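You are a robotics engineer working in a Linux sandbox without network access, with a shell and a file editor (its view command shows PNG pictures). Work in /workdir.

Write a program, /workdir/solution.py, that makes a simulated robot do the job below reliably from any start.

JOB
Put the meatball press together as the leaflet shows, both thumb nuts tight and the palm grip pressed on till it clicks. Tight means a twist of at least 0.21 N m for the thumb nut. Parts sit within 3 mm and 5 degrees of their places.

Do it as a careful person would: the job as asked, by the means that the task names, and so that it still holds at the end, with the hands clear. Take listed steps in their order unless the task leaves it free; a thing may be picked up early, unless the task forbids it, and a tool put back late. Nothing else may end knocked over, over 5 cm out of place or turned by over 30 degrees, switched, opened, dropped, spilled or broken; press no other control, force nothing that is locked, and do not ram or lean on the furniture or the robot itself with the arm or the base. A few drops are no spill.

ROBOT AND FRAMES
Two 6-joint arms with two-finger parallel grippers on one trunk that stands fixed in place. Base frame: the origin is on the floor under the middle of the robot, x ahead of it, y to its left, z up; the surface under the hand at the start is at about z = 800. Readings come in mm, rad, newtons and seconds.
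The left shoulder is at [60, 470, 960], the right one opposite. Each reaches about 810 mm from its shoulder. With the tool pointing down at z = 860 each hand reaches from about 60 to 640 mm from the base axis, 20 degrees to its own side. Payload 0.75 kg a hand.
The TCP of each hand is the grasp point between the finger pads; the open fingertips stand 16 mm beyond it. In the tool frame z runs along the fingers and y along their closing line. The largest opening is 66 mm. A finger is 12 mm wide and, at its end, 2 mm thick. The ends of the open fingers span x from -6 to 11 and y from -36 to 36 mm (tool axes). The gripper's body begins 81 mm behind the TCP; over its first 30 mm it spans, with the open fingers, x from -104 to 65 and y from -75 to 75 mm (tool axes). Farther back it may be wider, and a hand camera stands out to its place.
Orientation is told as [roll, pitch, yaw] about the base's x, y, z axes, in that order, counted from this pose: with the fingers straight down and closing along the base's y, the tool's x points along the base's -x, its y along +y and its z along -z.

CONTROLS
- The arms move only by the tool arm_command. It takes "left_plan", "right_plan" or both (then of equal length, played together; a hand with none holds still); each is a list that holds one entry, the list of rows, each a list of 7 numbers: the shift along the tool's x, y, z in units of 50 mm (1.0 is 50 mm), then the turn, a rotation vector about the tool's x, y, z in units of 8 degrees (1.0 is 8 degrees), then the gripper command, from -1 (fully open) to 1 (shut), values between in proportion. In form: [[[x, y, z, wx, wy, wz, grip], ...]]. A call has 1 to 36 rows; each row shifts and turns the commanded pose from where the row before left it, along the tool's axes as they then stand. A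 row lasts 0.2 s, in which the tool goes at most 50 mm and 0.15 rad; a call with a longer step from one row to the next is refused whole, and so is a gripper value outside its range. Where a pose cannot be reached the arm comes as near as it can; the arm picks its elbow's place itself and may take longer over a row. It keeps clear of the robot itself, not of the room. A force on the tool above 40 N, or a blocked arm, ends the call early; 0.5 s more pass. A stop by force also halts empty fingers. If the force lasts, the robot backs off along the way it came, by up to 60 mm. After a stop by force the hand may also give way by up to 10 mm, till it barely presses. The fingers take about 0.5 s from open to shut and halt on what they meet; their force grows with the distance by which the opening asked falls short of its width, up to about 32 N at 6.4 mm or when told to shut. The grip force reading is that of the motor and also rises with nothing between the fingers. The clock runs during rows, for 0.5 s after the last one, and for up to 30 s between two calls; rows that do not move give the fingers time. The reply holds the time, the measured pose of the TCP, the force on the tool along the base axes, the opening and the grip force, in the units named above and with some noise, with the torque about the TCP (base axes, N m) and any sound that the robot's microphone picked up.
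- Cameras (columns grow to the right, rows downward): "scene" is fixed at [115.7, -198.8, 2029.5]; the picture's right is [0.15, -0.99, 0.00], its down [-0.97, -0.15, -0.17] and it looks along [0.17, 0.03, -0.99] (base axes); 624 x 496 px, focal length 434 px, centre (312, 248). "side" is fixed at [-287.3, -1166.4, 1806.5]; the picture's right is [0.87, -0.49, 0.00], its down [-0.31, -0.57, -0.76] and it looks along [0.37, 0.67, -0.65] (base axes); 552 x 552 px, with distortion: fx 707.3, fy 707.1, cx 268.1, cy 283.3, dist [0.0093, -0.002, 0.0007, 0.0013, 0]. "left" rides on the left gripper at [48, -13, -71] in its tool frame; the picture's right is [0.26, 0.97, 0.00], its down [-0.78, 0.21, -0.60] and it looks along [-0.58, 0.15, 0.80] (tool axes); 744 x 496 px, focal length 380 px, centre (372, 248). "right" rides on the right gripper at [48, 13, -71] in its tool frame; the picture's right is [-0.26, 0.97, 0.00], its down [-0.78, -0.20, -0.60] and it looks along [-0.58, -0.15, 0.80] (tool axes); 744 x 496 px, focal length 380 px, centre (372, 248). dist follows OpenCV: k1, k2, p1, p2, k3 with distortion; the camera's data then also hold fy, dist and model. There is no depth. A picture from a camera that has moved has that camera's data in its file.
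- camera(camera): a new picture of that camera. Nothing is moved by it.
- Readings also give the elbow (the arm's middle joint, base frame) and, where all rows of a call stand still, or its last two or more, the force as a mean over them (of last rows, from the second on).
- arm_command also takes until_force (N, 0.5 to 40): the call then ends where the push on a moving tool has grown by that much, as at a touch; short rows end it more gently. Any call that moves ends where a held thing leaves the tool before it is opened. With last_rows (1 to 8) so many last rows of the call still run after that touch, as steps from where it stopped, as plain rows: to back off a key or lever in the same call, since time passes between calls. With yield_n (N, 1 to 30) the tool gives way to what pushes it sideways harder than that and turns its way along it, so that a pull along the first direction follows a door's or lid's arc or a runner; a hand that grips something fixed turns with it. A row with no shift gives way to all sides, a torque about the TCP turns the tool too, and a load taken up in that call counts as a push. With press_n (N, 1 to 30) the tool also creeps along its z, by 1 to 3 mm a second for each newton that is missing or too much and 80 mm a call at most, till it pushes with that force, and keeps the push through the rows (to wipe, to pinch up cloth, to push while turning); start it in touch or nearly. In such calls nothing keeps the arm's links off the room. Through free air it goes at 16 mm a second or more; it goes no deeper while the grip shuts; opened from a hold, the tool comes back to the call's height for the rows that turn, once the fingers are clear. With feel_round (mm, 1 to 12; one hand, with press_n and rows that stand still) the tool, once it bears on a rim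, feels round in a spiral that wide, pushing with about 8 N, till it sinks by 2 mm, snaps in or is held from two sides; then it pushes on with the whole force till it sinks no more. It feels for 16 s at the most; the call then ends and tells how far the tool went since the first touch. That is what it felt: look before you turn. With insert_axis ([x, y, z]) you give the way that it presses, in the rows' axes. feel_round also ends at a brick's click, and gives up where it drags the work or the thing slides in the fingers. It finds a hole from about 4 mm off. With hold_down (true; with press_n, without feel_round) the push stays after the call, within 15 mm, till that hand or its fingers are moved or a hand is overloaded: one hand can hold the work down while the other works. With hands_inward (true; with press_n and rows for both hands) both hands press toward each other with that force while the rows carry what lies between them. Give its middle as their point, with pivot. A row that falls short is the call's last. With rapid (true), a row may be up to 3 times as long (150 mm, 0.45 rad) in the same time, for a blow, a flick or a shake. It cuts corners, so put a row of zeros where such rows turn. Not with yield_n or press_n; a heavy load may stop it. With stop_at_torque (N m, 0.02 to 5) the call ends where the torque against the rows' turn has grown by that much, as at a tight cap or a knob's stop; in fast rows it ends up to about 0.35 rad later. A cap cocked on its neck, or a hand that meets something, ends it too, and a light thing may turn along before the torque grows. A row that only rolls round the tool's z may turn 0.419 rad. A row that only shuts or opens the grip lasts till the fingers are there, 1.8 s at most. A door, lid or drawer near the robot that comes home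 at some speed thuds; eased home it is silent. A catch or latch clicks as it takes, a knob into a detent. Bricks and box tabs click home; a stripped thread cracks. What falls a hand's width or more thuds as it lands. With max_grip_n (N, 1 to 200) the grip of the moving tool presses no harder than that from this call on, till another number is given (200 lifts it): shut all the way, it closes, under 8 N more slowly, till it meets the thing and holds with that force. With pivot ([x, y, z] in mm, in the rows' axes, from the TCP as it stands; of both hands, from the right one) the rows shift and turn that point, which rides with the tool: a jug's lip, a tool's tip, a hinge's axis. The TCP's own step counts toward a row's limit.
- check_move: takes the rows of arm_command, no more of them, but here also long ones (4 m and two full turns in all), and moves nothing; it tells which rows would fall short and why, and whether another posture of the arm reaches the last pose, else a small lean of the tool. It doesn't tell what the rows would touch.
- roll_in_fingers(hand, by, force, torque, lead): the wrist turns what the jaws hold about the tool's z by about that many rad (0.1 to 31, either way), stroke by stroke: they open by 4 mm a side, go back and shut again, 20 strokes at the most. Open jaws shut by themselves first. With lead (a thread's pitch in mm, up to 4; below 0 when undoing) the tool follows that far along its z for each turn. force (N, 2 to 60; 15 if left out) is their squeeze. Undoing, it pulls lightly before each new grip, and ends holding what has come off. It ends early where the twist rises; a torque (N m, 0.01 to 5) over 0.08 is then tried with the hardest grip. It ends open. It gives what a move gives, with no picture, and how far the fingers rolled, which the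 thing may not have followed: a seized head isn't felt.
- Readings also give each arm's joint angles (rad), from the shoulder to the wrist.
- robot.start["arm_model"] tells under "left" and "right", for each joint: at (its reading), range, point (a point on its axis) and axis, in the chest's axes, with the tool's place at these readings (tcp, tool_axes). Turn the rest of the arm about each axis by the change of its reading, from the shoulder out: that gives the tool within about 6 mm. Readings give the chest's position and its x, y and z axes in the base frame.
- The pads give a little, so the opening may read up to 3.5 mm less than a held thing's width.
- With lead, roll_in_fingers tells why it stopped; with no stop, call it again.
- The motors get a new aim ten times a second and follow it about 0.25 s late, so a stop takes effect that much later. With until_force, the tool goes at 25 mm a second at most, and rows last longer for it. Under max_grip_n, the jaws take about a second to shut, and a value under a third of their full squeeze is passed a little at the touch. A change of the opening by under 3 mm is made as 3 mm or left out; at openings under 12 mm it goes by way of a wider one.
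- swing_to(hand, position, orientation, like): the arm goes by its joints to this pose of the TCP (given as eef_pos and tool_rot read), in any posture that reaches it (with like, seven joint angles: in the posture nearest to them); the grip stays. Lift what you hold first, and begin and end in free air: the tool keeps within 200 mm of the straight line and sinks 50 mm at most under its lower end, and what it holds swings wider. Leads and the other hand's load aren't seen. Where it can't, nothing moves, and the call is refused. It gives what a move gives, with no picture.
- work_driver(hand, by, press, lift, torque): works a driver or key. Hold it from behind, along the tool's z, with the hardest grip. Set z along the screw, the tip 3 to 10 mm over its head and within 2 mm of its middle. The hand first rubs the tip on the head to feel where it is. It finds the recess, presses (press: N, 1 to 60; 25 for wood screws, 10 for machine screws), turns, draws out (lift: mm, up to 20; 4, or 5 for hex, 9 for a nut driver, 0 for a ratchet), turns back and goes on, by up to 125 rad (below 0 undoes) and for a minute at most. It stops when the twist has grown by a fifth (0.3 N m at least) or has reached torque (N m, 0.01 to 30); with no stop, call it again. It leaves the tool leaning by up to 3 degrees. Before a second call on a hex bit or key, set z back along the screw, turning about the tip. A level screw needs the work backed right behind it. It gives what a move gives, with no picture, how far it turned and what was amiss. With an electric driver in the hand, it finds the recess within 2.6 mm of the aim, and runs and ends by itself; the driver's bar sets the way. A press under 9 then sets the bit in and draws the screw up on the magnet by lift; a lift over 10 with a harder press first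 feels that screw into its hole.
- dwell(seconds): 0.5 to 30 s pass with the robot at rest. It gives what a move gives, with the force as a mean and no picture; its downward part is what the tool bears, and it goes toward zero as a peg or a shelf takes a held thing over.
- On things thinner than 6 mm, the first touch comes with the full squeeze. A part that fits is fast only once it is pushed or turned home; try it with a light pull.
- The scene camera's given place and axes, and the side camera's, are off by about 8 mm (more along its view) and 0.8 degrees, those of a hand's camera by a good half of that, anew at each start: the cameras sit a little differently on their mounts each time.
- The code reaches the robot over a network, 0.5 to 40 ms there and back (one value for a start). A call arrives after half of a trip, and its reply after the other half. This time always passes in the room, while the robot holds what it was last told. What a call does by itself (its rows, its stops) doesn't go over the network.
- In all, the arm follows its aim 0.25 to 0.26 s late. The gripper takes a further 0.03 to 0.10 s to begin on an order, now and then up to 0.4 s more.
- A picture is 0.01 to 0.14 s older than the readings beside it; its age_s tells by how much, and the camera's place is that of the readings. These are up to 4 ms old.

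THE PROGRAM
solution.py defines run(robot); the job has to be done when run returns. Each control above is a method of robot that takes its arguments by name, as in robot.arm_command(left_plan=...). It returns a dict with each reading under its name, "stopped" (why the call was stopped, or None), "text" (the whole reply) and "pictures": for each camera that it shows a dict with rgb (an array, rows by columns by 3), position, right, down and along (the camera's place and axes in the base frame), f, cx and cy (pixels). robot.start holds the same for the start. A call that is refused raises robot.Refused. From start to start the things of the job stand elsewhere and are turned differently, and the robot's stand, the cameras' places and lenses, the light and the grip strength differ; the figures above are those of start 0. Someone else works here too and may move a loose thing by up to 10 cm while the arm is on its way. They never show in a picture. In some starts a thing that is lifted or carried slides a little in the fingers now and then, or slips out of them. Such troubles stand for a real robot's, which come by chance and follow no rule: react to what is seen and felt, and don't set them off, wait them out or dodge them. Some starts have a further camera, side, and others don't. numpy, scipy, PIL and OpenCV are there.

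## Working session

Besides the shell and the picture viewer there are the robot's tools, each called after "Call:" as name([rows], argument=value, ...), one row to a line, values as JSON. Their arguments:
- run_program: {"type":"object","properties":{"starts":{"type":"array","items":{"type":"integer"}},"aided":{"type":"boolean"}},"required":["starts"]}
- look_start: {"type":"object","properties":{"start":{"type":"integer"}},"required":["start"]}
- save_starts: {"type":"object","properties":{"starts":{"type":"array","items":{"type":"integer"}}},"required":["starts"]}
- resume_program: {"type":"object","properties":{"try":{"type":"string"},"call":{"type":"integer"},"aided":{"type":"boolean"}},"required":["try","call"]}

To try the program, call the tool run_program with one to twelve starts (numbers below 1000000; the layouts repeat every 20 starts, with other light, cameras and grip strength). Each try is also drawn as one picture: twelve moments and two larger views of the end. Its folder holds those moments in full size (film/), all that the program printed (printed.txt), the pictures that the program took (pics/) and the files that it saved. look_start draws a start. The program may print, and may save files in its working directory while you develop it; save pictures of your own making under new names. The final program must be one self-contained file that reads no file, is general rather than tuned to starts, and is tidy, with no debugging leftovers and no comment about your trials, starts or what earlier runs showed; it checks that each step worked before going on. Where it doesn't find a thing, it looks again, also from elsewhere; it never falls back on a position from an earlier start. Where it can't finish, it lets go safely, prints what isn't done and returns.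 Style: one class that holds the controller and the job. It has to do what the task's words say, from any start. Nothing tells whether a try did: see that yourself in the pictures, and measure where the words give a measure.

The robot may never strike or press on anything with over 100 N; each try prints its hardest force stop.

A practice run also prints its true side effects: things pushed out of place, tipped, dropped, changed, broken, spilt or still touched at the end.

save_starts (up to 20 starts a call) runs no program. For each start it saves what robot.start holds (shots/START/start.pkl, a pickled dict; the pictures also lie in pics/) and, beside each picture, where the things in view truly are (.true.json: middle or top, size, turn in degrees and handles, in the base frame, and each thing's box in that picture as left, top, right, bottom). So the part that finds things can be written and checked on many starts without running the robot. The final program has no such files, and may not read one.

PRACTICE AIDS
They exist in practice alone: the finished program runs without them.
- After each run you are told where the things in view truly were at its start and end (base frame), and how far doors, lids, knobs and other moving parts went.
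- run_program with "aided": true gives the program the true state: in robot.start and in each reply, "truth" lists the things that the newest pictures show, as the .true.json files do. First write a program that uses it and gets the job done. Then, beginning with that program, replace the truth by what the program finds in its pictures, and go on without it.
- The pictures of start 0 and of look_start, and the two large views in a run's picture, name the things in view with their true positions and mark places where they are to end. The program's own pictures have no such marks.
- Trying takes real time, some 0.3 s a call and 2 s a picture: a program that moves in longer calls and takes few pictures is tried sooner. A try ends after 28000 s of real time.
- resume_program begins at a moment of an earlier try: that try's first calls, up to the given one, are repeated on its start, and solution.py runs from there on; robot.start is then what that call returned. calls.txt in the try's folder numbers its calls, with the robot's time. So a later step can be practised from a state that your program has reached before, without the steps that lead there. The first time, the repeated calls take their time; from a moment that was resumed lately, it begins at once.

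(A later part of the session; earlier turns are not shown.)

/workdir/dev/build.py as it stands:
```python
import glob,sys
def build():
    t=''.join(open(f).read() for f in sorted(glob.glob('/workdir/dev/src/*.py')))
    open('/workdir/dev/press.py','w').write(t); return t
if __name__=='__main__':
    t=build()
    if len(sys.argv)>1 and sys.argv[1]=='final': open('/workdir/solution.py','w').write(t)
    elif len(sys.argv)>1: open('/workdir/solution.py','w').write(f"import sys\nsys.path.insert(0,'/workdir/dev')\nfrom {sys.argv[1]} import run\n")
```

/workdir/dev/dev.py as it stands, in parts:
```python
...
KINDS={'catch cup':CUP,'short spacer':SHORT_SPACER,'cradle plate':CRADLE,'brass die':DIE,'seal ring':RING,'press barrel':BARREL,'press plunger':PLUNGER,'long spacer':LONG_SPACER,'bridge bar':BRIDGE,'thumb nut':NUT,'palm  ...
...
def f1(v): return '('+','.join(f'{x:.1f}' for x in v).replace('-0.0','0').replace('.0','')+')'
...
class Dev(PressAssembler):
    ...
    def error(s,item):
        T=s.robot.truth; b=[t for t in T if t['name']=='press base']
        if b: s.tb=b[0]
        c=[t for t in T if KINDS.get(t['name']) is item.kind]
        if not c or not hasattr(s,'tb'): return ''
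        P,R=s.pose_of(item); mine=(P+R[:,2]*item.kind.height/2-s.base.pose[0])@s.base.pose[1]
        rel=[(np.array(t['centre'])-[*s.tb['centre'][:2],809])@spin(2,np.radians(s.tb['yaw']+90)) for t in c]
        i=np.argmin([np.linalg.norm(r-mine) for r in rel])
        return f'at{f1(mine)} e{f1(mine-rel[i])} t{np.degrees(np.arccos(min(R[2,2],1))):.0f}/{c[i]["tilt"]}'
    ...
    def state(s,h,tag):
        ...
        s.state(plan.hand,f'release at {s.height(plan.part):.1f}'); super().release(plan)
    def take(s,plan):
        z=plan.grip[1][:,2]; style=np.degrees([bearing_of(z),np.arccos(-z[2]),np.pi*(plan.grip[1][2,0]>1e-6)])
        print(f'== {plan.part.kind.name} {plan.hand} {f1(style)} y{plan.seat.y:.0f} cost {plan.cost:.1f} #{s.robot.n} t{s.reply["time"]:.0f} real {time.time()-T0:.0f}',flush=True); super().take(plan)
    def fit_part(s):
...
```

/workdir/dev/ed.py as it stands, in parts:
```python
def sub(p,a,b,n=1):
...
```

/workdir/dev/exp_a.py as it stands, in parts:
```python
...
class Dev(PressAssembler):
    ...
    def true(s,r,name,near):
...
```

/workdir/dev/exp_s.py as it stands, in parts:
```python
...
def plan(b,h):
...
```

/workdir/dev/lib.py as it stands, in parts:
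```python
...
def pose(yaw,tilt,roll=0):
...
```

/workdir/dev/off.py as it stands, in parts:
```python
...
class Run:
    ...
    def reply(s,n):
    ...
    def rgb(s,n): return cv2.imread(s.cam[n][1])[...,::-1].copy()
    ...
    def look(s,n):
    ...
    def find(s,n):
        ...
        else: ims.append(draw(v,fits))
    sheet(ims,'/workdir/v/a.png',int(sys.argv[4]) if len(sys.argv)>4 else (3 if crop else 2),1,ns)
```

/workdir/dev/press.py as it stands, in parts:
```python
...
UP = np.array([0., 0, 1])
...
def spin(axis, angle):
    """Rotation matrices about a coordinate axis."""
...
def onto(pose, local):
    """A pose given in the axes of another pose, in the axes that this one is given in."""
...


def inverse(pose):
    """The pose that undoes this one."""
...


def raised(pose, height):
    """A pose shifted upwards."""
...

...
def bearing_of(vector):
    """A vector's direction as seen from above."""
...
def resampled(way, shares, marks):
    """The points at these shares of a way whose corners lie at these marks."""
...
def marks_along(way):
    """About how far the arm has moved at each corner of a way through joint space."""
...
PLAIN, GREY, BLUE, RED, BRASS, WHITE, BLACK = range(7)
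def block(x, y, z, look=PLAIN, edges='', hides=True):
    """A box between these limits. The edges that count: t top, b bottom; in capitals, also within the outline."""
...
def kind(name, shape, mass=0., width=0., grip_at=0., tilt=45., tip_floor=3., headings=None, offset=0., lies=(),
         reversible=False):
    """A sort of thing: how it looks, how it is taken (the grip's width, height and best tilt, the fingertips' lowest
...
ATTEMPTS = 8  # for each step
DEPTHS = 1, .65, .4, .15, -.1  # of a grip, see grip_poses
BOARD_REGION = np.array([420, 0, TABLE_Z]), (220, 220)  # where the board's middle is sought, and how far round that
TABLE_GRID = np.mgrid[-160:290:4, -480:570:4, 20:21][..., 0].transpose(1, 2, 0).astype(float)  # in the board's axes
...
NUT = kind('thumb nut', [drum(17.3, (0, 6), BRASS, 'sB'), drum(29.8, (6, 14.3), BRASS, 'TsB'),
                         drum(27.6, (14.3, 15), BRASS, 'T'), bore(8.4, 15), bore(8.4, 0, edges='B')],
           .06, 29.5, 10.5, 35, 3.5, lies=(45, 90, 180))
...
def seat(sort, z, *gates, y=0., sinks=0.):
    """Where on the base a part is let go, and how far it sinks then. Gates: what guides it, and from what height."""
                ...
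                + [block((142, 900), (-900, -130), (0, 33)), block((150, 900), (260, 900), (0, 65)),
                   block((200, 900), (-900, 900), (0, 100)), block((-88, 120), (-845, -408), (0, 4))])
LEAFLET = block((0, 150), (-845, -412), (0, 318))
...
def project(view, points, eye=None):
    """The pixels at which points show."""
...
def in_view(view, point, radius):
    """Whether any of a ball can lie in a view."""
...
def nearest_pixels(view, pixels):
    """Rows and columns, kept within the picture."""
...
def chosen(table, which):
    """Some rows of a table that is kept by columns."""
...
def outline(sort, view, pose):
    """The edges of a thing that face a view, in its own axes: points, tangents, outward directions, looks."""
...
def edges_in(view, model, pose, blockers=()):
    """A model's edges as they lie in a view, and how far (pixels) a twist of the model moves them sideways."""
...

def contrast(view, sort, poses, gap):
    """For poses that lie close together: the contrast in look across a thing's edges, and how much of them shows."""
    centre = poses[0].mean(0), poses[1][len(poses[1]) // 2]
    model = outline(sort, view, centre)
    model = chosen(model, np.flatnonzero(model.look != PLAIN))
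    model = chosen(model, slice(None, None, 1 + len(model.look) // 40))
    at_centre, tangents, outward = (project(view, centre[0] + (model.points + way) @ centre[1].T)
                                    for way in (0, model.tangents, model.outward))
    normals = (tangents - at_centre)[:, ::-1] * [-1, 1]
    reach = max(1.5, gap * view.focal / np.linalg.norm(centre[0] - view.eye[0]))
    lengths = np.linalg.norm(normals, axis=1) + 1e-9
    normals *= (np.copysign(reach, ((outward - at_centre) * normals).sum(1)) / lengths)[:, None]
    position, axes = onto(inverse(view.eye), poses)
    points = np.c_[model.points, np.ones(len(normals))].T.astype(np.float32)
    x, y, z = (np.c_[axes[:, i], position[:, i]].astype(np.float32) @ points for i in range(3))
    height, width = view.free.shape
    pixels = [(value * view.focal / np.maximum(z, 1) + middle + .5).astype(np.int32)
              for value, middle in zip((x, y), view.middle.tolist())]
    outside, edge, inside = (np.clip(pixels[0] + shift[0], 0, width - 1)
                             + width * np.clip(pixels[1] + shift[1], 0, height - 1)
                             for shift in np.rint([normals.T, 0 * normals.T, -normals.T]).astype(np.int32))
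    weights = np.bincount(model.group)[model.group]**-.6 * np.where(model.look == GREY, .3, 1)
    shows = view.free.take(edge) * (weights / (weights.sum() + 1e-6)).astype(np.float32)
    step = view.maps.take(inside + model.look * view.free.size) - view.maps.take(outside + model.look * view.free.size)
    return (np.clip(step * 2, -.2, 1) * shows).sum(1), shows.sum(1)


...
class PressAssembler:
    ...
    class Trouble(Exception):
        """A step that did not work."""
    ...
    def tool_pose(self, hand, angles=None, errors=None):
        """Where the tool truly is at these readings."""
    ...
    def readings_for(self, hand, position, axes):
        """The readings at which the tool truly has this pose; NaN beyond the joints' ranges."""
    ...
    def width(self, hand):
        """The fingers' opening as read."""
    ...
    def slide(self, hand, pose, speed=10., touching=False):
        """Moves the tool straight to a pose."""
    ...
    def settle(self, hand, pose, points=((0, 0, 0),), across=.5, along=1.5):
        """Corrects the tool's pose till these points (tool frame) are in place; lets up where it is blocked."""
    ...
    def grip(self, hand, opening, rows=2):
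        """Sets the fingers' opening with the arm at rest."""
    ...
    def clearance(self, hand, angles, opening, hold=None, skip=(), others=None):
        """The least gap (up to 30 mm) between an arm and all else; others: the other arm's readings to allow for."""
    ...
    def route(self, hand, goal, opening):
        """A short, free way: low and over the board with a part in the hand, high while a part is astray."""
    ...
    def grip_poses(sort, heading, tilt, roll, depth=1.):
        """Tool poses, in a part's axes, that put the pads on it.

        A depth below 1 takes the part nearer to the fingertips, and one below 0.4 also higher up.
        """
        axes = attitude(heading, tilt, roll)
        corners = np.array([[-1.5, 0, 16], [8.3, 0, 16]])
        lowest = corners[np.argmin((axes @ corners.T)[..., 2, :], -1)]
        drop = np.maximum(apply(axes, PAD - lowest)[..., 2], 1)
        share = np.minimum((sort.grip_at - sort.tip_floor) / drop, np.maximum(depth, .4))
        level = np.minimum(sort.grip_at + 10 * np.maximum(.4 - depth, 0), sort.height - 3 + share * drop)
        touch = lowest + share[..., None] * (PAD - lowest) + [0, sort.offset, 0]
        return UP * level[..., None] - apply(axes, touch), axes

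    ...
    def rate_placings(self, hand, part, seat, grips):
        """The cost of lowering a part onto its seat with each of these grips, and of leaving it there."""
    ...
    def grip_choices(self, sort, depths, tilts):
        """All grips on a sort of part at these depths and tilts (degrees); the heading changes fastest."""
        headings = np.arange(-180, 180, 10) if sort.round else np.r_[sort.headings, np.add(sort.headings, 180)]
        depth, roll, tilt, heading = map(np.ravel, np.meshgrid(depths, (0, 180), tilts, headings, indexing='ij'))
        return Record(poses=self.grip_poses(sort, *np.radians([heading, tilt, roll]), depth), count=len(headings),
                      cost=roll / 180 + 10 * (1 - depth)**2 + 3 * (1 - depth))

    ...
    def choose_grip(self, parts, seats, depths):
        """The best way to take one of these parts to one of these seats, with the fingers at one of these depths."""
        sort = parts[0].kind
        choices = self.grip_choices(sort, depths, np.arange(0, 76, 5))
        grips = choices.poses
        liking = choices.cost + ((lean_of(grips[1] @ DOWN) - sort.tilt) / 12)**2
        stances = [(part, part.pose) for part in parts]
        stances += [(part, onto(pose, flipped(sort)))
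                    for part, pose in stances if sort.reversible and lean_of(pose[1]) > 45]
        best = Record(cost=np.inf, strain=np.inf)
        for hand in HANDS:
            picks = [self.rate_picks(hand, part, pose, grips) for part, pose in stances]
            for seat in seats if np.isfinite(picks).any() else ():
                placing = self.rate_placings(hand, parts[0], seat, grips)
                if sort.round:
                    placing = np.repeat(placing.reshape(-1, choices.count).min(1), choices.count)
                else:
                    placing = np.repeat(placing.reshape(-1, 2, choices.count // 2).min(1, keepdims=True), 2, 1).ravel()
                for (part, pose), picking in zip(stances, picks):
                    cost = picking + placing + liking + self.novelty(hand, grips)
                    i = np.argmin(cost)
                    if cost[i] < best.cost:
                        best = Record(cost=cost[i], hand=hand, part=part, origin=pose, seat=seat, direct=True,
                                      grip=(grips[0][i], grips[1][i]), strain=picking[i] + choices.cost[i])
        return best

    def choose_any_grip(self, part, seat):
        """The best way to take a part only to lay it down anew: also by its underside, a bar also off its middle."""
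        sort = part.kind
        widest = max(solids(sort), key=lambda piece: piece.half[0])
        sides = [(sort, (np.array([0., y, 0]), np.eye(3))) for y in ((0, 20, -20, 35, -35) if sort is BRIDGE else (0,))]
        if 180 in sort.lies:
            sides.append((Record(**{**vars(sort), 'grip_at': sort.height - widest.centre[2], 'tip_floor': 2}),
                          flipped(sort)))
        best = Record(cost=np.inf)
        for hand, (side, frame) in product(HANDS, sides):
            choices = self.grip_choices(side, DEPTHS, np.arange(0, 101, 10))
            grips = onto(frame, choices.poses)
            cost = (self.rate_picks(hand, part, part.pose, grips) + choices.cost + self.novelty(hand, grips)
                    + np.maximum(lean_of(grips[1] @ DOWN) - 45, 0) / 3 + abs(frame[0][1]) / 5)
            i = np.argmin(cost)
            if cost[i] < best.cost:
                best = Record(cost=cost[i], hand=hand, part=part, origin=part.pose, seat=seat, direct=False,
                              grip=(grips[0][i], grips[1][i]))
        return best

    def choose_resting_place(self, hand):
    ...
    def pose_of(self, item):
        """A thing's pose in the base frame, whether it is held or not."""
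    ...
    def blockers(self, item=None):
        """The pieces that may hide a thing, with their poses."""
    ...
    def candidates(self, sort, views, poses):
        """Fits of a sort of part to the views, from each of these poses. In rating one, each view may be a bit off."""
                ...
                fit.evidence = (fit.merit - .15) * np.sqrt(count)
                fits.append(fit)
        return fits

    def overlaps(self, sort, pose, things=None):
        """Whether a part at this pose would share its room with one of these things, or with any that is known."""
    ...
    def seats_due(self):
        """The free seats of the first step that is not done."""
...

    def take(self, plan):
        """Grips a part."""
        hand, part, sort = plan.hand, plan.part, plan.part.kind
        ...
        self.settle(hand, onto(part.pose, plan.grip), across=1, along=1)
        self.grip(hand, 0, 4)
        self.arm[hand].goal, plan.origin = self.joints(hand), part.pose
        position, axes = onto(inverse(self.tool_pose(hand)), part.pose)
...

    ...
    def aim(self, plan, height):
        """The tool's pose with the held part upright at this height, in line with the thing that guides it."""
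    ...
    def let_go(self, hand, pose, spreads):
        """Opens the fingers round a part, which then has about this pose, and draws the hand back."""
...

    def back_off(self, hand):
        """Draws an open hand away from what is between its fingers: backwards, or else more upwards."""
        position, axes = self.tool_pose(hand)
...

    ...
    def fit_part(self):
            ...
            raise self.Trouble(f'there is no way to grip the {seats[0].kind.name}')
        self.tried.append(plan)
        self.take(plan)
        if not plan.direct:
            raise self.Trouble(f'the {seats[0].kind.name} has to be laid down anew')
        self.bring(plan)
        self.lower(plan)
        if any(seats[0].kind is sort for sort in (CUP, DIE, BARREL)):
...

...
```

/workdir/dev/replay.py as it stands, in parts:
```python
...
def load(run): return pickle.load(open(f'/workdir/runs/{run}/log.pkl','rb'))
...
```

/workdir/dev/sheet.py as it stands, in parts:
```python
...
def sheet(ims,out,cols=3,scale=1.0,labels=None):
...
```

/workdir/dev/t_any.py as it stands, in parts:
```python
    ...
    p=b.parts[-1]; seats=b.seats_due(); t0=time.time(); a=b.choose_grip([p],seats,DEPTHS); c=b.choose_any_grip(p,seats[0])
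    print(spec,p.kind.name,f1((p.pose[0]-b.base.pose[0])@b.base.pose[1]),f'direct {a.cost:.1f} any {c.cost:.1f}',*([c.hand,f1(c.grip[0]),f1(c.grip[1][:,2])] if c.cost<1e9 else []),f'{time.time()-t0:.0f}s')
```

```bash
cd /workdir/dev; export OPENBLAS_NUM_THREADS=1; cat > t_tint.py <<'EOF'
from off import *
import io,contextlib
rows=[]
for spec in sys.argv[2:]:
    run,n=spec.split(':'); n=int(n); R=Run(run); b,e,views=R.find(n); t0=time.time()
    TT=[x[3]['truth'] for x in R.log if x[3].get('truth') and min(v.n for v in views)<=x[0]<=n]
    allT=[x[3]['truth'] for x in R.log if x[3].get('truth') and x[0]<=n]
    tb=[t for T in allT for t in T if t['name']=='press base'][-1]; T=[t for T in TT for t in T if t['name'] in KINDS]
    seen=[]; cand=b.candidates
    def candidates(sort,views,poses):
        F=cand(sort,views,poses); bl=b.blockers(); look=max((p.look for p in sort.shape),key=[p.look for p in sort.shape if p.look].count)
        for f in F:
            if f.merit<.14: continue
            vals=[]
            for v in views:
                if np.linalg.norm(v.eye[0]-f.pose[0])>520: continue
                E=edges_in(v,outline(sort,v,f.pose),f.pose,bl); E=chosen(E,E.look==look)
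                px=E.pixels-E.normals*np.maximum(1.5*E.scale,2)[:,None]; rc=nearest_pixels(v,px); vals+=list(v.maps[look][rc])
            loc=(f.pose[0]+f.pose[1]@sort.middle-b.base.pose[0])@b.base.pose[1]@spin(2,np.radians(tb['yaw']+90)).T+[*tb['centre'][:2],809]
            d=min([np.linalg.norm(loc-t['centre']) for t in T if KINDS[t['name']] is sort],default=99)
            if vals: rows.append((spec,sort.name,look,f.merit,d,np.percentile(vals,[25,50,75]),b.overlaps(sort,f.pose)))
        return F
    b.candidates=candidates
    with contextlib.redirect_stdout(io.StringIO()): b.find(views,*e.a)
    print(spec,f'{time.time()-t0:.0f}s',end=' | ',flush=True)
pickle.dump(rows,open(sys.argv[1],'wb'))
EOF
(timeout 560 python3 t_tint.py /tmp/tint1.pkl 031_start11:1165 031_start11:1278 031_start11:969 031_start10:405 032_start11:842 032_start11:47 032_start17:47 032_start18:47 032_start19:47 033_start20:821 033_start24:284 > /tmp/o1 2>&1 &
timeout 560 python3 t_tint.py /tmp/tint2.pkl 032_start2:47 032_start7:47 033_start20:47 033_start21:47 033_start24:47 033_start26:47 033_start29:47 033_start33:47 031_start12:524 033_start33:829 031_start10:504 > /tmp/o2 2>&1; wait); tail -c 600 /tmp/o1; echo; tail -c 600 /tmp/o2
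```

```text
031_start11:1165 57s | 031_start11:1278 45s | 031_start11:969 16s | 031_start10:405 55s | 032_start11:842 17s | 032_start11:47 91s | 032_start17:47 92s | 032_start18:47 89s | 
032_start2:47 92s | 032_start7:47 91s | 033_start20:47 93s | 033_start21:47 92s | 033_start24:47 88s | 033_start26:47 89s | 
```

```bash
cd /workdir/dev; export OPENBLAS_NUM_THREADS=1; sed -i 's/^pickle.dump(rows/    pickle.dump(rows/' t_tint.py; cp press.py /tmp/press_keep.py
(python3 t_tint.py /tmp/tint1.pkl 031_start11:1165 031_start11:1278 031_start11:969 031_start10:405 032_start11:842 032_start11:47 032_start17:47 033_start20:821 033_start24:284 > /tmp/o1 2>&1 &
python3 t_tint.py /tmp/tint2.pkl 031_start12:524 033_start33:829 031_start10:504 032_start2:47 032_start7:47 033_start21:47 033_start29:47 033_start33:47  > /tmp/o2 2>&1; wait); tail -c 600 /tmp/o1; echo; tail -c 600 /tmp/o2
```

```text
031_start11:1165 53s | 031_start11:1278 42s | 031_start11:969 13s | 031_start10:405 49s | 032_start11:842 16s | 032_start11:47 88s | 032_start17:47 90s |   ARRIVED #802 (152,176,20) (-44,176,20) true
033_start20:821 10s |   ARRIVED #265 (120,164,20) true
033_start24:284 26s | 
031_start12:524 42s |   ARRIVED #801 (-68,-192,20) (8,-104,20) true
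033_start33:829 28s | 031_start10:504 51s | 032_start2:47 86s | 032_start7:47 89s | 033_start21:47 89s | 033_start29:47 90s | 033_start33:47 87s | 
```

```bash
cd /workdir/dev; python3 - <<'EOF'
import pickle,numpy as np
rows=pickle.load(open('/tmp/tint1.pkl','rb'))+pickle.load(open('/tmp/tint2.pkl','rb'))
for k in sorted({r[1] for r in rows}):
    R=[r for r in rows if r[1]==k and not r[6]]
    if not R: continue
    best={}
    T=[r for r in R if r[4]<8 and r[3]>.2]; F=sorted([r for r in R if r[4]>25],key=lambda r:-r[3])
    print(k,'look',R[0][2]); print('  true  (merit:median)',*[f'{r[3]*100:.0f}:{r[5][1]:.2f}' for r in sorted(T,key=lambda r:r[5][1])[:7]],'... max',f'{max([r[5][1] for r in T],default=0):.2f}')
    print('  false',len(F),*[f'{r[3]*100:.0f}:{r[5][1]:.2f}' for r in F[:16]])
EOF
```

```text
barrel look 5
  true  (merit:median) 45:0.83 40:0.84 42:0.88 40:0.89 45:0.90 52:1.00 40:1.04 ... max 1.04
  false 1 15:0.72
brass die look 4
  true  (merit:median) 52:0.52 49:0.52 51:0.56 51:0.58 51:0.62 48:0.63 53:0.64 ... max 0.64
  false 9 24:-0.51 22:-0.57 21:-0.50 21:-0.60 20:-0.60 19:0.06 19:-0.34 17:-0.00 16:-0.00
bridge bar look 3
  true  (merit:median) 71:0.68 69:0.73 63:0.77 52:0.79 64:0.79 66:0.79 67:0.82 ... max 0.90
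  false 11 37:0.48 34:0.52 33:0.55 32:0.66 31:0.48 30:0.55 30:0.62 23:-0.05 20:0.04 18:1.00 14:0.95
catch cup look 5
  true  (merit:median) 45:0.77 46:0.82 47:0.88 45:0.92 46:0.94 49:0.99 51:1.03 ... max 1.03
  false 5 18:0.54 18:0.76 17:0.56 16:0.49 14:0.52
cradle plate look 5
  true  (merit:median) 66:0.85 61:1.09 61:1.11 66:1.14 61:1.17 66:1.25 65:1.39 ... max 1.39
  false 14 26:1.87 24:0.95 22:0.75 21:0.45 19:0.72 19:0.53 19:1.46 18:0.57 17:0.48 17:0.73 17:0.60 16:0.44 16:1.14 15:0.55
long spacer look 5
  true  (merit:median) 46:1.60 54:1.75 54:1.78 47:1.80 56:1.80 48:1.83 54:1.83 ... max 1.96
  false 1 23:0.39
palm grip look 6
  true  (merit:median) 72:-4.76 75:-4.74 58:-4.62 76:-4.61 59:-4.56 74:-4.55 75:-4.51 ... max -4.51
  false 7 21:-5.57 21:-5.45 15:-5.61 14:-4.85 14:-5.10 14:-5.49 14:-5.03
plunger look 5
  true  (merit:median) 71:1.12 65:1.14 65:1.15 71:1.26 72:1.27 75:1.31 70:1.41 ... max 1.41
  false 6 22:1.45 22:1.59 21:1.34 20:1.21 17:1.21 16:1.26
seal ring look 3
  true  (merit:median) 62:0.90 66:0.93 67:0.96 66:0.97 67:0.98 68:1.00 67:1.00 ... max 1.00
  false 0
short spacer look 6
  true  (merit:median) 65:-4.98 61:-4.97 38:-4.97 71:-4.96 63:-4.96 65:-4.94 67:-4.84 ... max -4.52
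  false 18 42:-5.53 30:-5.22 28:-4.55 27:-4.19 27:-5.05 27:-4.20 27:-5.05 24:-4.40 22:-4.36 21:-4.94 21:-5.23 19:-5.51 19:-4.69 18:-4.83 16:-4.38 16:-4.31
thumb nut look 4
  true  (merit:median) 36:0.24 23:0.33 41:0.55 46:0.57 44:0.60 43:0.60 45:0.61 ... max 0.80
  false 22 24:-0.02 23:-0.03 22:-0.06 21:-0.06 21:-0.05 21:-0.04 20:-0.05 19:0.11 19:-0.02 18:-0.02 18:-0.01 18:-0.01 18:-0.02 18:-0.01 17:-0.02 17:-0.04
```

```bash
cd /workdir/dev; export OPENBLAS_NUM_THREADS=1; cat > e36.py <<'EOF'
from ed import *
sub('08','''def contrast(view, sort, poses, gap):
''','''def has_its_colour(views, fits):
    """Whether, in these views, a thing is red or brass just inside those of its fitted edges where it should be."""
    tints = []
    for view, edges in [(view, fit.edges) for view, fit in zip(views, fits) if fit.count]:
        rows, columns = nearest_pixels(view, edges.pixels - edges.normals * np.maximum(1.5 * edges.scale, 2)[:, None])
        tints += list(view.maps[edges.look, rows, columns][np.isin(edges.look, (RED, BRASS))])
    return not tints or np.median(tints) > .15


def contrast(view, sort, poses, gap):
''')
sub('40','''                fits.append(fit)
        return fits
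''','''                fits += [fit] * bool(has_its_colour(near, singly))
        return fits
''')
sub('07','''DEPTHS = 1, .65, .4, .15, -.1  # of a grip, see grip_poses
''','''DEPTHS, FIRM_DEPTH = (1, .65, .4, .15, -.1), .4  # of a grip, see grip_poses
''')
sub('30','''        A depth below 1 takes the part nearer to the fingertips, and one below 0.4 also higher up.''','''        A depth below 1 takes the part nearer to the fingertips, and one below FIRM_DEPTH also higher up.''')
sub('30','''np.maximum(depth, .4))''','''np.maximum(depth, FIRM_DEPTH))''')
sub('30','''10 * np.maximum(.4 - depth, 0)''','''10 * np.maximum(FIRM_DEPTH - depth, 0)''')
sub('30','''                      cost=roll / 180 + 10 * (1 - depth)**2 + 3 * (1 - depth))''','''                      depth=depth, cost=roll / 180 + 10 * (1 - depth)**2 + 3 * (1 - depth))''')
sub('30','''                                      grip=(grips[0][i], grips[1][i]), strain=picking[i] + choices.cost[i])''','''                                      grip=(grips[0][i], grips[1][i]), depth=choices.depth[i],
                                      strain=picking[i] + choices.cost[i])''')
sub('30','''                              grip=(grips[0][i], grips[1][i]))
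        return best
''','''                              grip=(grips[0][i], grips[1][i]), depth=choices.depth[i])
        return best

    def choose_shift(self, plan):
        """For a part that can only be pinched by its edge: a short, level shift that lets it be gripped in full."""
        part, hand = plan.part, plan.hand
        position, axes = raised(onto(plan.origin, plan.grip), 4)
        hold, best = Record(kind=part.kind, pose=inverse(plan.grip)), Record(cost=np.inf, shift=None)
        for shift in spin(2, np.radians(np.arange(0, 360, 30)))[..., 0] * 22:
            positions = position + np.outer([0, .3, .6, 1], shift)
            angles = self.readings_for(hand, positions, np.broadcast_to(axes, (len(positions), 3, 3)))
            gaps = self.clearance(hand, angles, part.kind.width, hold, [part], others=())
            if gaps.min() > min(gaps[0], 2) - 1 > -10:
                part.pose = plan.origin[0] + shift, plan.origin[1]
                cost = self.choose_grip([part], [plan.seat], DEPTHS[:1]).cost
                if cost < best.cost:
                    best = Record(cost=cost, shift=shift)
        part.pose = plan.origin
        return best.shift
''')
sub('50','''    def take(self, plan):
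        """Grips a part."""''','''    def take(self, plan, lightly=False):
        """Grips a part."""''')
sub('50','''        self.grip(hand, 0, 4)
        self.arm[hand].goal, plan.origin''','''        self.grip(hand, sort.width - 2.5 if lightly else 0, 4)
        self.arm[hand].goal, plan.origin''')
sub('50','''    def back_off(self, hand):
''','''    def nudge(self, plan, shift):
        """Pinches a part lightly, shifts it just above the ground and leaves it there."""
        hand = plan.hand
        self.take(plan, lightly=True)
        position, axes = self.tool_pose(hand)
        for step in (UP * 4, UP * 4 + shift):
            self.slide(hand, (position + step, axes), 4)
        self.settle(hand, (position + shift, axes), across=3, along=1)
        self.let_go(hand, self.pose_of(plan.part), [3, 3, .5, .01, .01, .05])

    def back_off(self, hand):
''')
sub('70','''        self.tried.append(plan)
        self.take(plan)
''','''        self.tried.append(plan)
        if plan.depth < FIRM_DEPTH and (shift := self.choose_shift(plan)) is not None:
            self.nudge(plan, shift)
            raise self.Trouble(f'the {seats[0].kind.name} had to be shifted to make room for the fingers')
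        self.take(plan)
''')
sub('/workdir/dev/dev.py','''    def take(s,plan):''','''    def take(s,plan,**k):''')
sub('/workdir/dev/dev.py','''flush=True); super().take(plan)''','''f'd{plan.depth}',k or '',flush=True); super().take(plan,**k); s.state(plan.hand,f'gripped {s.reply[plan.hand+"_grip_force"]} N')''')
EOF
python3 e36.py; python3 build.py; awk 'length>120 {print FILENAME": "FNR": "length}' src/*.py; python3 - <<'EOF'
from off import *
R=Run('036_start111')
b,_=R.state(783,'state')
seats=b.seats_due(); parts=[p for p in b.parts if p.kind is NUT and not p.seat]
p=b.choose_grip(parts,seats,DEPTHS); t0=time.time(); b.tried=[p]
cg=b.choose_grip
def spy(*a):
    g=cg(*a); z=g.grip[1][:,2] if np.isfinite(g.cost) else UP; print('  ',f1(parts[0].pose[0]-p.origin[0]),round(g.cost,1),np.degrees([bearing_of(z),np.arccos(-z[2])])); return g
b.choose_grip=spy
print(p.depth,b.choose_shift(p),time.time()-t0)
L=[(round((1-list(e[2].values())[0][0][-1][6])*33,1),e[3][list(e[2])[0][:-5]+'_grip_width'],e[3][list(e[2])[0][:-5]+'_grip_force']) for e in R.log if e[1]=='arm_command']
print(sorted({l for l in L if 5<l[0]<60})[::12])
EOF
```

```text
   (11,19.1,0) 56.7 [40. 30.]
   (0,22,0) inf [  0. 180.]
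   (0,-22,0) inf [  0. 180.]
   (11,-19.1,0) 28.3 [30. 30.]
-0.1 [ 11.  -19.1   0. ] 2.060781717300415
[(14.6, 14.4, 0.0), (34.0, 33.6, 0.0), (39.0, 39.7, 0.0), (43.5, 43.5, 0.0), (56.0, 56.3, 0.0)]
```

```bash
cd /workdir/dev; export OPENBLAS_NUM_THREADS=1; cat > t_shift.py <<'EOF'
from off import *
R=Run('036_start111')
b,_=R.state(783,'state')
seats=b.seats_due(); parts=[p for p in b.parts if p.kind is NUT and not p.seat]
plan=b.choose_grip(parts,seats,DEPTHS); part=plan.part; hand=plan.hand
position, axes = raised(onto(plan.origin, plan.grip), 4); hold=Record(kind=part.kind, pose=inverse(plan.grip))
for a in (-90,-75,-60,-30,0,30,60,90):
  for d in (15,25,45,70):
    shift=spin(2,np.radians(a))[:,0]*d; positions = position + np.outer([0, .3, .6, 1], shift)
    angles = b.readings_for(hand, positions, np.broadcast_to(axes, (len(positions), 3, 3)))
    gaps = b.clearance(hand, angles, part.kind.width, hold, [part], others=()); g2=b.clearance(hand, angles, part.kind.width+9, None, [part], others=())
    part.pose = plan.origin[0] + shift, plan.origin[1]; g=b.choose_grip([part],[plan.seat],DEPTHS[:2]); z=g.grip[1][:,2] if np.isfinite(g.cost) else UP
    print(a,d,gaps,g2,round(g.cost,1),np.degrees([bearing_of(z),np.arccos(-z[2])]),getattr(g,'depth',''))
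EOF
python3 t_shift.py
```

```text
-90 15 [-0.3 -0.3 -0.4 -0.4] [3.8 3.8 3.8 3.8] inf [  0. 180.] 
-90 25 [-0.3 -0.4 -0.4 -0.4] [3.8 3.8 3.8 3.8] inf [  0. 180.] 
-90 45 [-0.3 -0.4 -0.4 -2.2] [ 3.8  3.8  3.8 -3.1] 56.3 [20. 30.] 1.0
-90 70 [-0.3 -0.4 -0.5 -3.6] [ 3.8  3.8 -0.8 -7.2] 25.3 [10. 35.] 1.0
-75 15 [-0.3  0.7  1.7  1.8] [3.8 3.6 3.6 3.6] inf [  0. 180.] 
-75 25 [-0.3  1.4  1.8  1.8] [3.8 3.6 3.6 3.8] 49.9 [30. 30.] 1.0
-75 45 [-0.3  1.8  1.8 -1.4] [ 3.8  3.6  4.  -2.1] 19.9 [20. 35.] 1.0
-75 70 [-0.3  1.8 -0.5 -9.7] [ 3.8  3.6 -0.5 -9.7] inf [  0. 180.] 
-60 15 [-0.3  1.7  1.8  1.8] [3.8 3.6 3.6 4.2] 76.5 [30. 30.] 1.0
-60 25 [-0.3  1.8  1.8 -0. ] [ 3.8  3.6  4.2 -0. ] 28.7 [30. 30.] 1.0
-60 45 [ -0.3   1.8  -1.  -10. ] [  3.8   3.9  -1.  -10. ] inf [  0. 180.] 
-60 70 [-0.3  1.8 -8.5 -7.2] [ 3.8  2.  -8.5 -7.2] inf [  0. 180.] 
-30 15 [-0.3  1.8  1.8 -0.6] [ 3.8  3.6  4.3 -0.6] 32.2 [50. 30.] 1.0
-30 25 [-0.3  1.8 -0.6 -9.2] [ 3.8  3.8 -0.6 -9.2] 6.1 [60. 40.] 1.0
-30 45 [ -0.3   0.7 -10.9 -24.2] [  3.8   0.7 -10.9 -24.2] 7.8 [20. 35.] 1.0
-30 70 [ -0.3  -5.7 -21.6 -30.5] [  3.8  -5.7 -21.6 -30.5] 62.3 [ 0. 30.] 1.0
0 15 [-0.3  1.8  1.8 -2.6] [ 3.8  3.6  3.4 -2.6] 14.2 [50. 35.] 1.0
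0 25 [ -0.3   1.8  -2.6 -12.6] [  3.8   4.2  -2.6 -12.6] 6.1 [60. 40.] 1.0
0 45 [ -0.3  -1.1 -14.6 -30.3] [  3.8  -1.1 -14.6 -30.3] 6.2 [30. 40.] 1.0
0 70 [  -0.3   -8.6  -27.3 -100. ] [   3.8   -8.6  -27.3 -100. ] inf [  0. 180.] 
30 15 [-0.3  1.8  1.8 -0.6] [ 3.8  3.6  4.3 -0.6] 34.9 [50. 30.] 1.0
30 25 [-0.3  1.8 -0.6 -9.3] [ 3.8  3.8 -0.6 -9.3] 6.2 [60. 40.] 1.0
30 45 [ -0.3   0.7 -11.  -24.4] [  3.8   0.7 -11.  -24.4] 6.6 [40. 40.] 1.0
30 70 [  -0.3   -5.8  -21.8 -100. ] [   3.8   -5.8  -21.8 -100. ] inf [  0. 180.] 
60 15 [-0.3  1.7  1.8  1.8] [3.8 3.6 3.6 4.2] 84.7 [40. 30.] 1.0
60 25 [-0.3  1.8  1.8 -0.2] [ 3.8  3.6  4.2 -0.2] 39.9 [50. 35.] 1.0
60 45 [ -0.3   1.8  -1.2 -10.2] [  3.8   3.9  -1.2 -10.2] 6.8 [-70.  45.] 1.0
60 70 [  -0.3    1.8   -8.7 -100. ] [   3.8    1.8   -8.7 -100. ] 6.5 [-60.  45.] 1.0
90 15 [-0.3 -0.3 -0.3 -0.3] [3.8 3.8 3.8 3.7] inf [  0. 180.] 
90 25 [-0.3 -0.3 -0.3 -0.3] [3.8 3.8 3.7 1.9] inf [  0. 180.] 
90 45 [-0.3 -0.3 -0.3 -0.3] [ 3.8  3.7  1.  -0.3] inf [  0. 180.] 
90 70 [-0.3 -0.3 -0.4 -0.1] [ 3.8  3.7 -0.4 -0. ] inf [  0. 180.] 
```

```bash
cd /workdir/dev; python3 - <<'EOF'
import json,glob,numpy as np,collections
W=collections.defaultdict(list)
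for s in range(20):
    T={}
    for f in glob.glob(f'/workdir/shots/{s}/pics/*.true.json')+glob.glob(f'/workdir/shots/{s}/*.true.json'):
        J=json.load(open(f)); J=J if isinstance(J,list) else J.get('things',J)
        for t in J: T[t['name'],tuple(t['centre'])]=t
    b=[t for t in T.values() if t['name']=='press base'][0]
    for t in T.values(): W[t['name']].append((*(np.array(t['centre'])-[*b['centre'][:2],800]),*t['size'],t['yaw']))
for k,v in W.items():
    v=np.array(v)
    if v[:,0].mean()>130: print(k,len(v),v.min(0).round(),v.max(0).round())
EOF
cp ../runs/035_start111/pics/948_scene.png /tmp/s.png; python3 - <<'EOF'
import sys; sys.path.insert(0,'/workdir/dev')
from off import *
R=Run('036_start111'); b,_=R.state(783,'state')
ims=[]
for n in (R.looks[0],):
    pass
b2,e,views=R.find(47)
sc=sorted(views,key=lambda v:-v.free[nearest_pixels(v,project(v,b2.board.pose[0]+np.array([230,-100,30.])))]*in_view(v,b2.board.pose[0]+np.array([230,-100,30.]),-40))[:4]
for v in sc:
    im=v.rgb.copy()
    for z,c in ((0,(0,255,0)),(50,(255,255,0))):
        for x in (200,260):
            P=b2.board.pose[0]+np.array([[x,y,z] for y in range(-400,101,20)])@b2.board.pose[1].T
            for k,u in enumerate(project(v,P)): cv2.circle(im,tuple(np.clip(u,-999,9999).astype(int)),4 if k%5==0 else 2,c,-1)
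    ims.append(im)
sheet(ims,'/workdir/v/a.png',2,.9,[v.n for v in sc])
EOF
```

```text
Traceback (most recent call last):
  File "<stdin>", line 8, in <module>
  File "<stdin>", line 8, in <lambda>
TypeError: The numpy boolean negative, the `-` operator, is not supported, use the `~` operator or the logical_not function instead.
```

View /workdir/v/a.png

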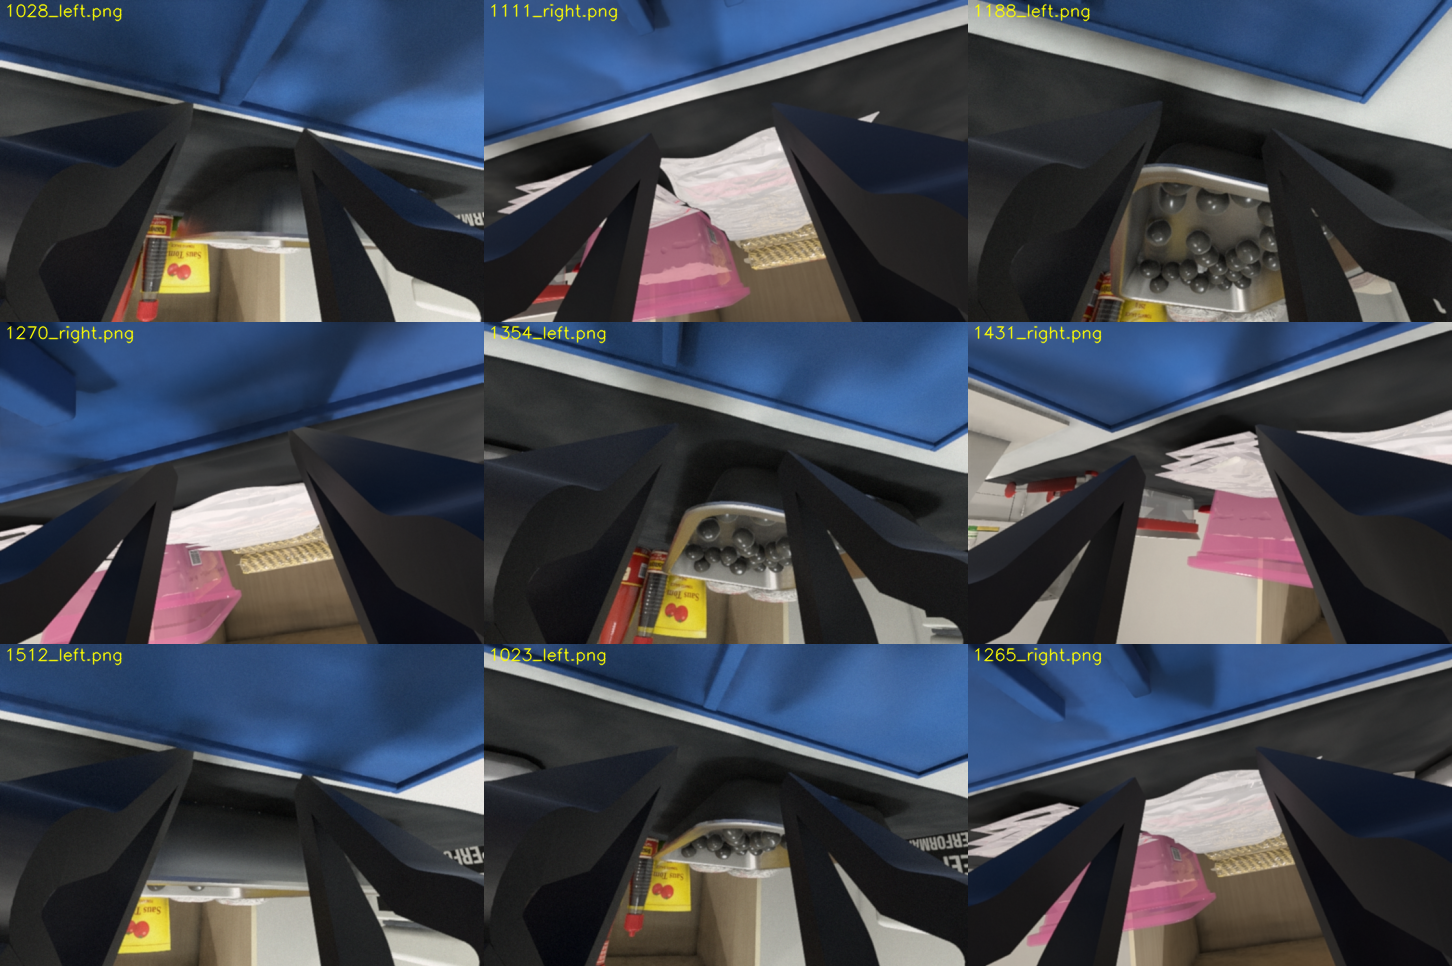

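```bash
cd /workdir/dev; export OPENBLAS_NUM_THREADS=1; python3 - <<'EOF'
import json,glob,numpy as np,collections
W=collections.defaultdict(list)
for s in range(20):
    T={}
    for f in glob.glob(f'/workdir/shots/{s}/pics/*.true.json')+glob.glob(f'/workdir/shots/{s}/*.true.json'):
        J=json.load(open(f)); J=J if isinstance(J,list) else J.get('things',J)
        for t in J: T[t['name'],tuple(t['centre'])]=t
    b=[t for t in T.values() if t['name']=='press base'][0]
    for t in T.values(): W[t['name']].append((*(np.array(t['centre'])-[*b['centre'][:2],800]),*t['size'],t['yaw']))
print({k:len(v) for k,v in W.items()})
from off import *
R=Run('036_start111')
b2,e,views=R.find(47); P0=b2.board.pose[0]+np.array([230,-100,30.])
sc=sorted(views,key=lambda v:np.linalg.norm(project(v,P0)-v.middle)+500*(not v.free[nearest_pixels(v,project(v,P0))]))[:4]
ims=[]
for v in sc:
    im=v.rgb.copy()
    for z,c in ((0,(0,255,0)),(50,(255,255,0))):
        for x in (200,260):
            P=b2.board.pose[0]+np.array([[x,y,z] for y in range(-400,101,20)])@b2.board.pose[1].T
            for k,u in enumerate(project(v,P)): cv2.circle(im,tuple(map(int,np.clip(u,-999,9999))),4 if k%5==0 else 2,c,-1)
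    ims.append(im)
sheet(ims,'/workdir/v/a.png',2,.9,[v.n for v in sc])
EOF
```

```text
{'catch cup': 20, 'cradle plate': 20, 'brass die': 20, 'seal ring': 20, 'press barrel': 20, 'press plunger': 20, 'bridge bar': 20, 'short spacer': 40, 'long spacer': 40, 'thumb nut': 40, 'palm grip': 20, 'press base': 20, 'draining board': 20}
```

View /workdir/v/a.png

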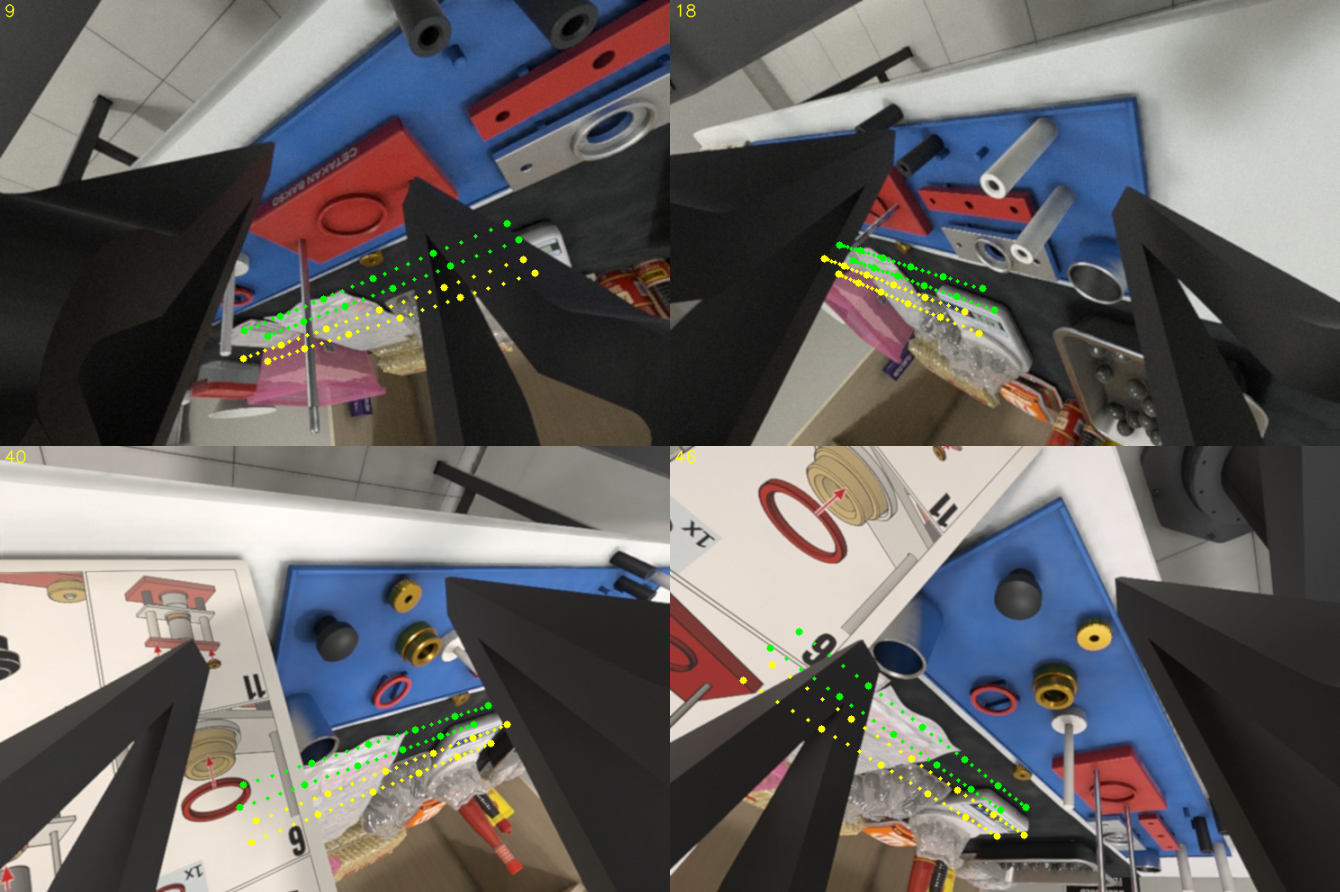

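```bash
cd /workdir/dev; export OPENBLAS_NUM_THREADS=1; python3 - <<'EOF'
from ed import *
sub('07','''                   block((200, 900), (-900, 900), (0, 100)), block((-88, 120), (-845, -408), (0, 4))])''','''                   block((200, 900), (-900, 900), (0, 45)), block((255, 900), (-900, 900), (0, 100)),
                   block((-88, 120), (-845, -408), (0, 4))])''')
sub('30','''        for shift in spin(2, np.radians(np.arange(0, 360, 30)))[..., 0] * 22:
            positions = position + np.outer([0, .3, .6, 1], shift)
''','''        for length, direction in product((20, 30, 45), spin(2, np.radians(np.arange(0, 360, 30)))[..., 0]):
            shift = length * direction
            positions = position + np.outer(np.linspace(0, 1, 6), shift)
''')
sub('30','''DEPTHS[:1]).cost
                if cost < best.cost:''','''DEPTHS[:1]).cost + length / 10
                if cost < best.cost:''')
EOF
python3 build.py; python3 - <<'EOF'
from off import *
R=Run('036_start111')
b,_=R.state(783,'state')
seats=b.seats_due(); parts=[p for p in b.parts if p.kind is NUT and not p.seat]
p=b.choose_grip(parts,seats,DEPTHS); t0=time.time(); b.tried=[p]; z=p.grip[1][:,2]; print(p.cost,p.strain,p.depth,np.degrees([bearing_of(z),np.arccos(-z[2])]),b.choose_any_grip(parts[0],seats[0]).cost)
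cg=b.choose_grip
def spy(*a):
    g=cg(*a); z=g.grip[1][:,2] if np.isfinite(g.cost) else UP; print('  ',f1(parts[0].pose[0]-p.origin[0]),round(g.cost,1),np.degrees([bearing_of(z),np.arccos(-z[2])])); return g
b.choose_grip=spy
print(p.depth,b.choose_shift(p),time.time()-t0)
EOF
python3 - <<'EOF'
from off import *
R=Run('036_start104')
b,e=R.state(60); b.look(e.hand); b.saving=False
part=b.arm['left'].held; seat=b.seats_due()[0]; hand='left'
plan=b.tried[-1]; plan.guide=b.base
yaws = np.radians(np.arange(0, 360, 5))
costs = b.rate_placings(hand, part, seat, onto((np.zeros(3), spin(2, yaws)), inverse(part.pose))); plan.yaw=yaws[costs.argmin()]
entry = seat.z + seat.drop
above = np.array([b.readings_for(hand, *b.aim(plan, entry + rise)) for rise in (26, 20, 14)]); g=b.clearance(hand, above, b.width(hand), part); print(np.degrees(plan.yaw),np.sort(costs)[:5],g); goal=above[np.argmax(np.minimum(g,8))]
np.set_printoptions(precision=2); print(b.arm[hand].goal,goal,b.clearance(hand,np.array([b.arm[hand].goal,goal]),b.width(hand),part))
for k in range(8):
    b.rng=np.random.default_rng(k)
    try: w=b.route(hand,goal,b.width(hand)); S=resampled(w,np.linspace(0,1,40),marks_along(w)); print(k,marks_along(w)[-1].round(),b.clearance(hand,S,b.width(hand),part)[::3].round())
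    except b.Trouble as t: print(k,t)
EOF
```

```text
22.703631181181425 20.41128610135482 -0.1 [80. 45.] 24.110899657577
   (20,0,0) 7.3 [40. 35.]
   (17.3,10,0) 8.2 [50. 35.]
   (10,17.3,0) 63.3 [40. 30.]
   (0,20,0) inf [  0. 180.]
   (0,-20,0) inf [  0. 180.]
   (10,-17.3,0) 28.7 [30. 30.]
   (17.3,-10,0) 8.1 [50. 35.]
   (30,0,0) 7.5 [40. 35.]
   (26,15,0) 7.8 [40. 35.]
   (15,26,0) 14.7 [50. 35.]
   (0,30,0) inf [  0. 180.]
   (0,-30,0) inf [  0. 180.]
   (15,-26,0) 9.1 [30. 35.]
   (26,-15,0) 7.3 [40. 35.]
   (45,0,0) 8.1 [40. 35.]
   (39,22.5,0) 8.9 [-70.  50.]
   (22.5,39,0) 5.9 [-70.  40.]
   (0,45,0) inf [  0. 180.]
   (22.5,-39,0) 19.5 [100.  35.]
   (39,-22.5,0) 7.8 [20. 35.]
-0.1 [20.  0.  0.] 31.976409912109375
  #60 l B42/88/s6
90.0 [2.  2.8 3.  5.7 6.3] [12.4 12.4 10.4]
[ 0.18  0.29  1.99 -0.79  1.16  2.14] [-1.19  0.44  1.69  0.84  0.92 -1.74] [30.   12.35]
0 994.0 [30. 30. 30. 30. 30. 30. 30. 30. 30. 23. 30. 28. 29. 12.]
1 991.0 [30. 30. 30. 30. 30. 30. 30. 30. 30. 27. 30. 30. 20. 12.]
2 912.0 [30. 30. 30. 30. 30. 30. 30. 30. 29. 30. 30. 30. 23. 12.]
3 990.0 [30. 30. 30. 30. 30. 30. 30. 30. 30. 30. 30. 30. 25. 12.]
4 865.0 [30. 30. 30. 28. 28. 30. 30. 30. 30. 26. 29. 30. 26. 12.]
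5 1041.0 [30. 30. 30. 29. 30. 30. 30. 30. 30. 30. 30. 29. 30. 12.]
6 956.0 [30. 30. 30. 30. 30. 30. 30. 30. 30. 30. 30. 30. 30. 12.]
7 935.0 [30. 30. 30. 30. 30. 30. 30. 30. 30. 30. 28. 30. 30. 12.]
```

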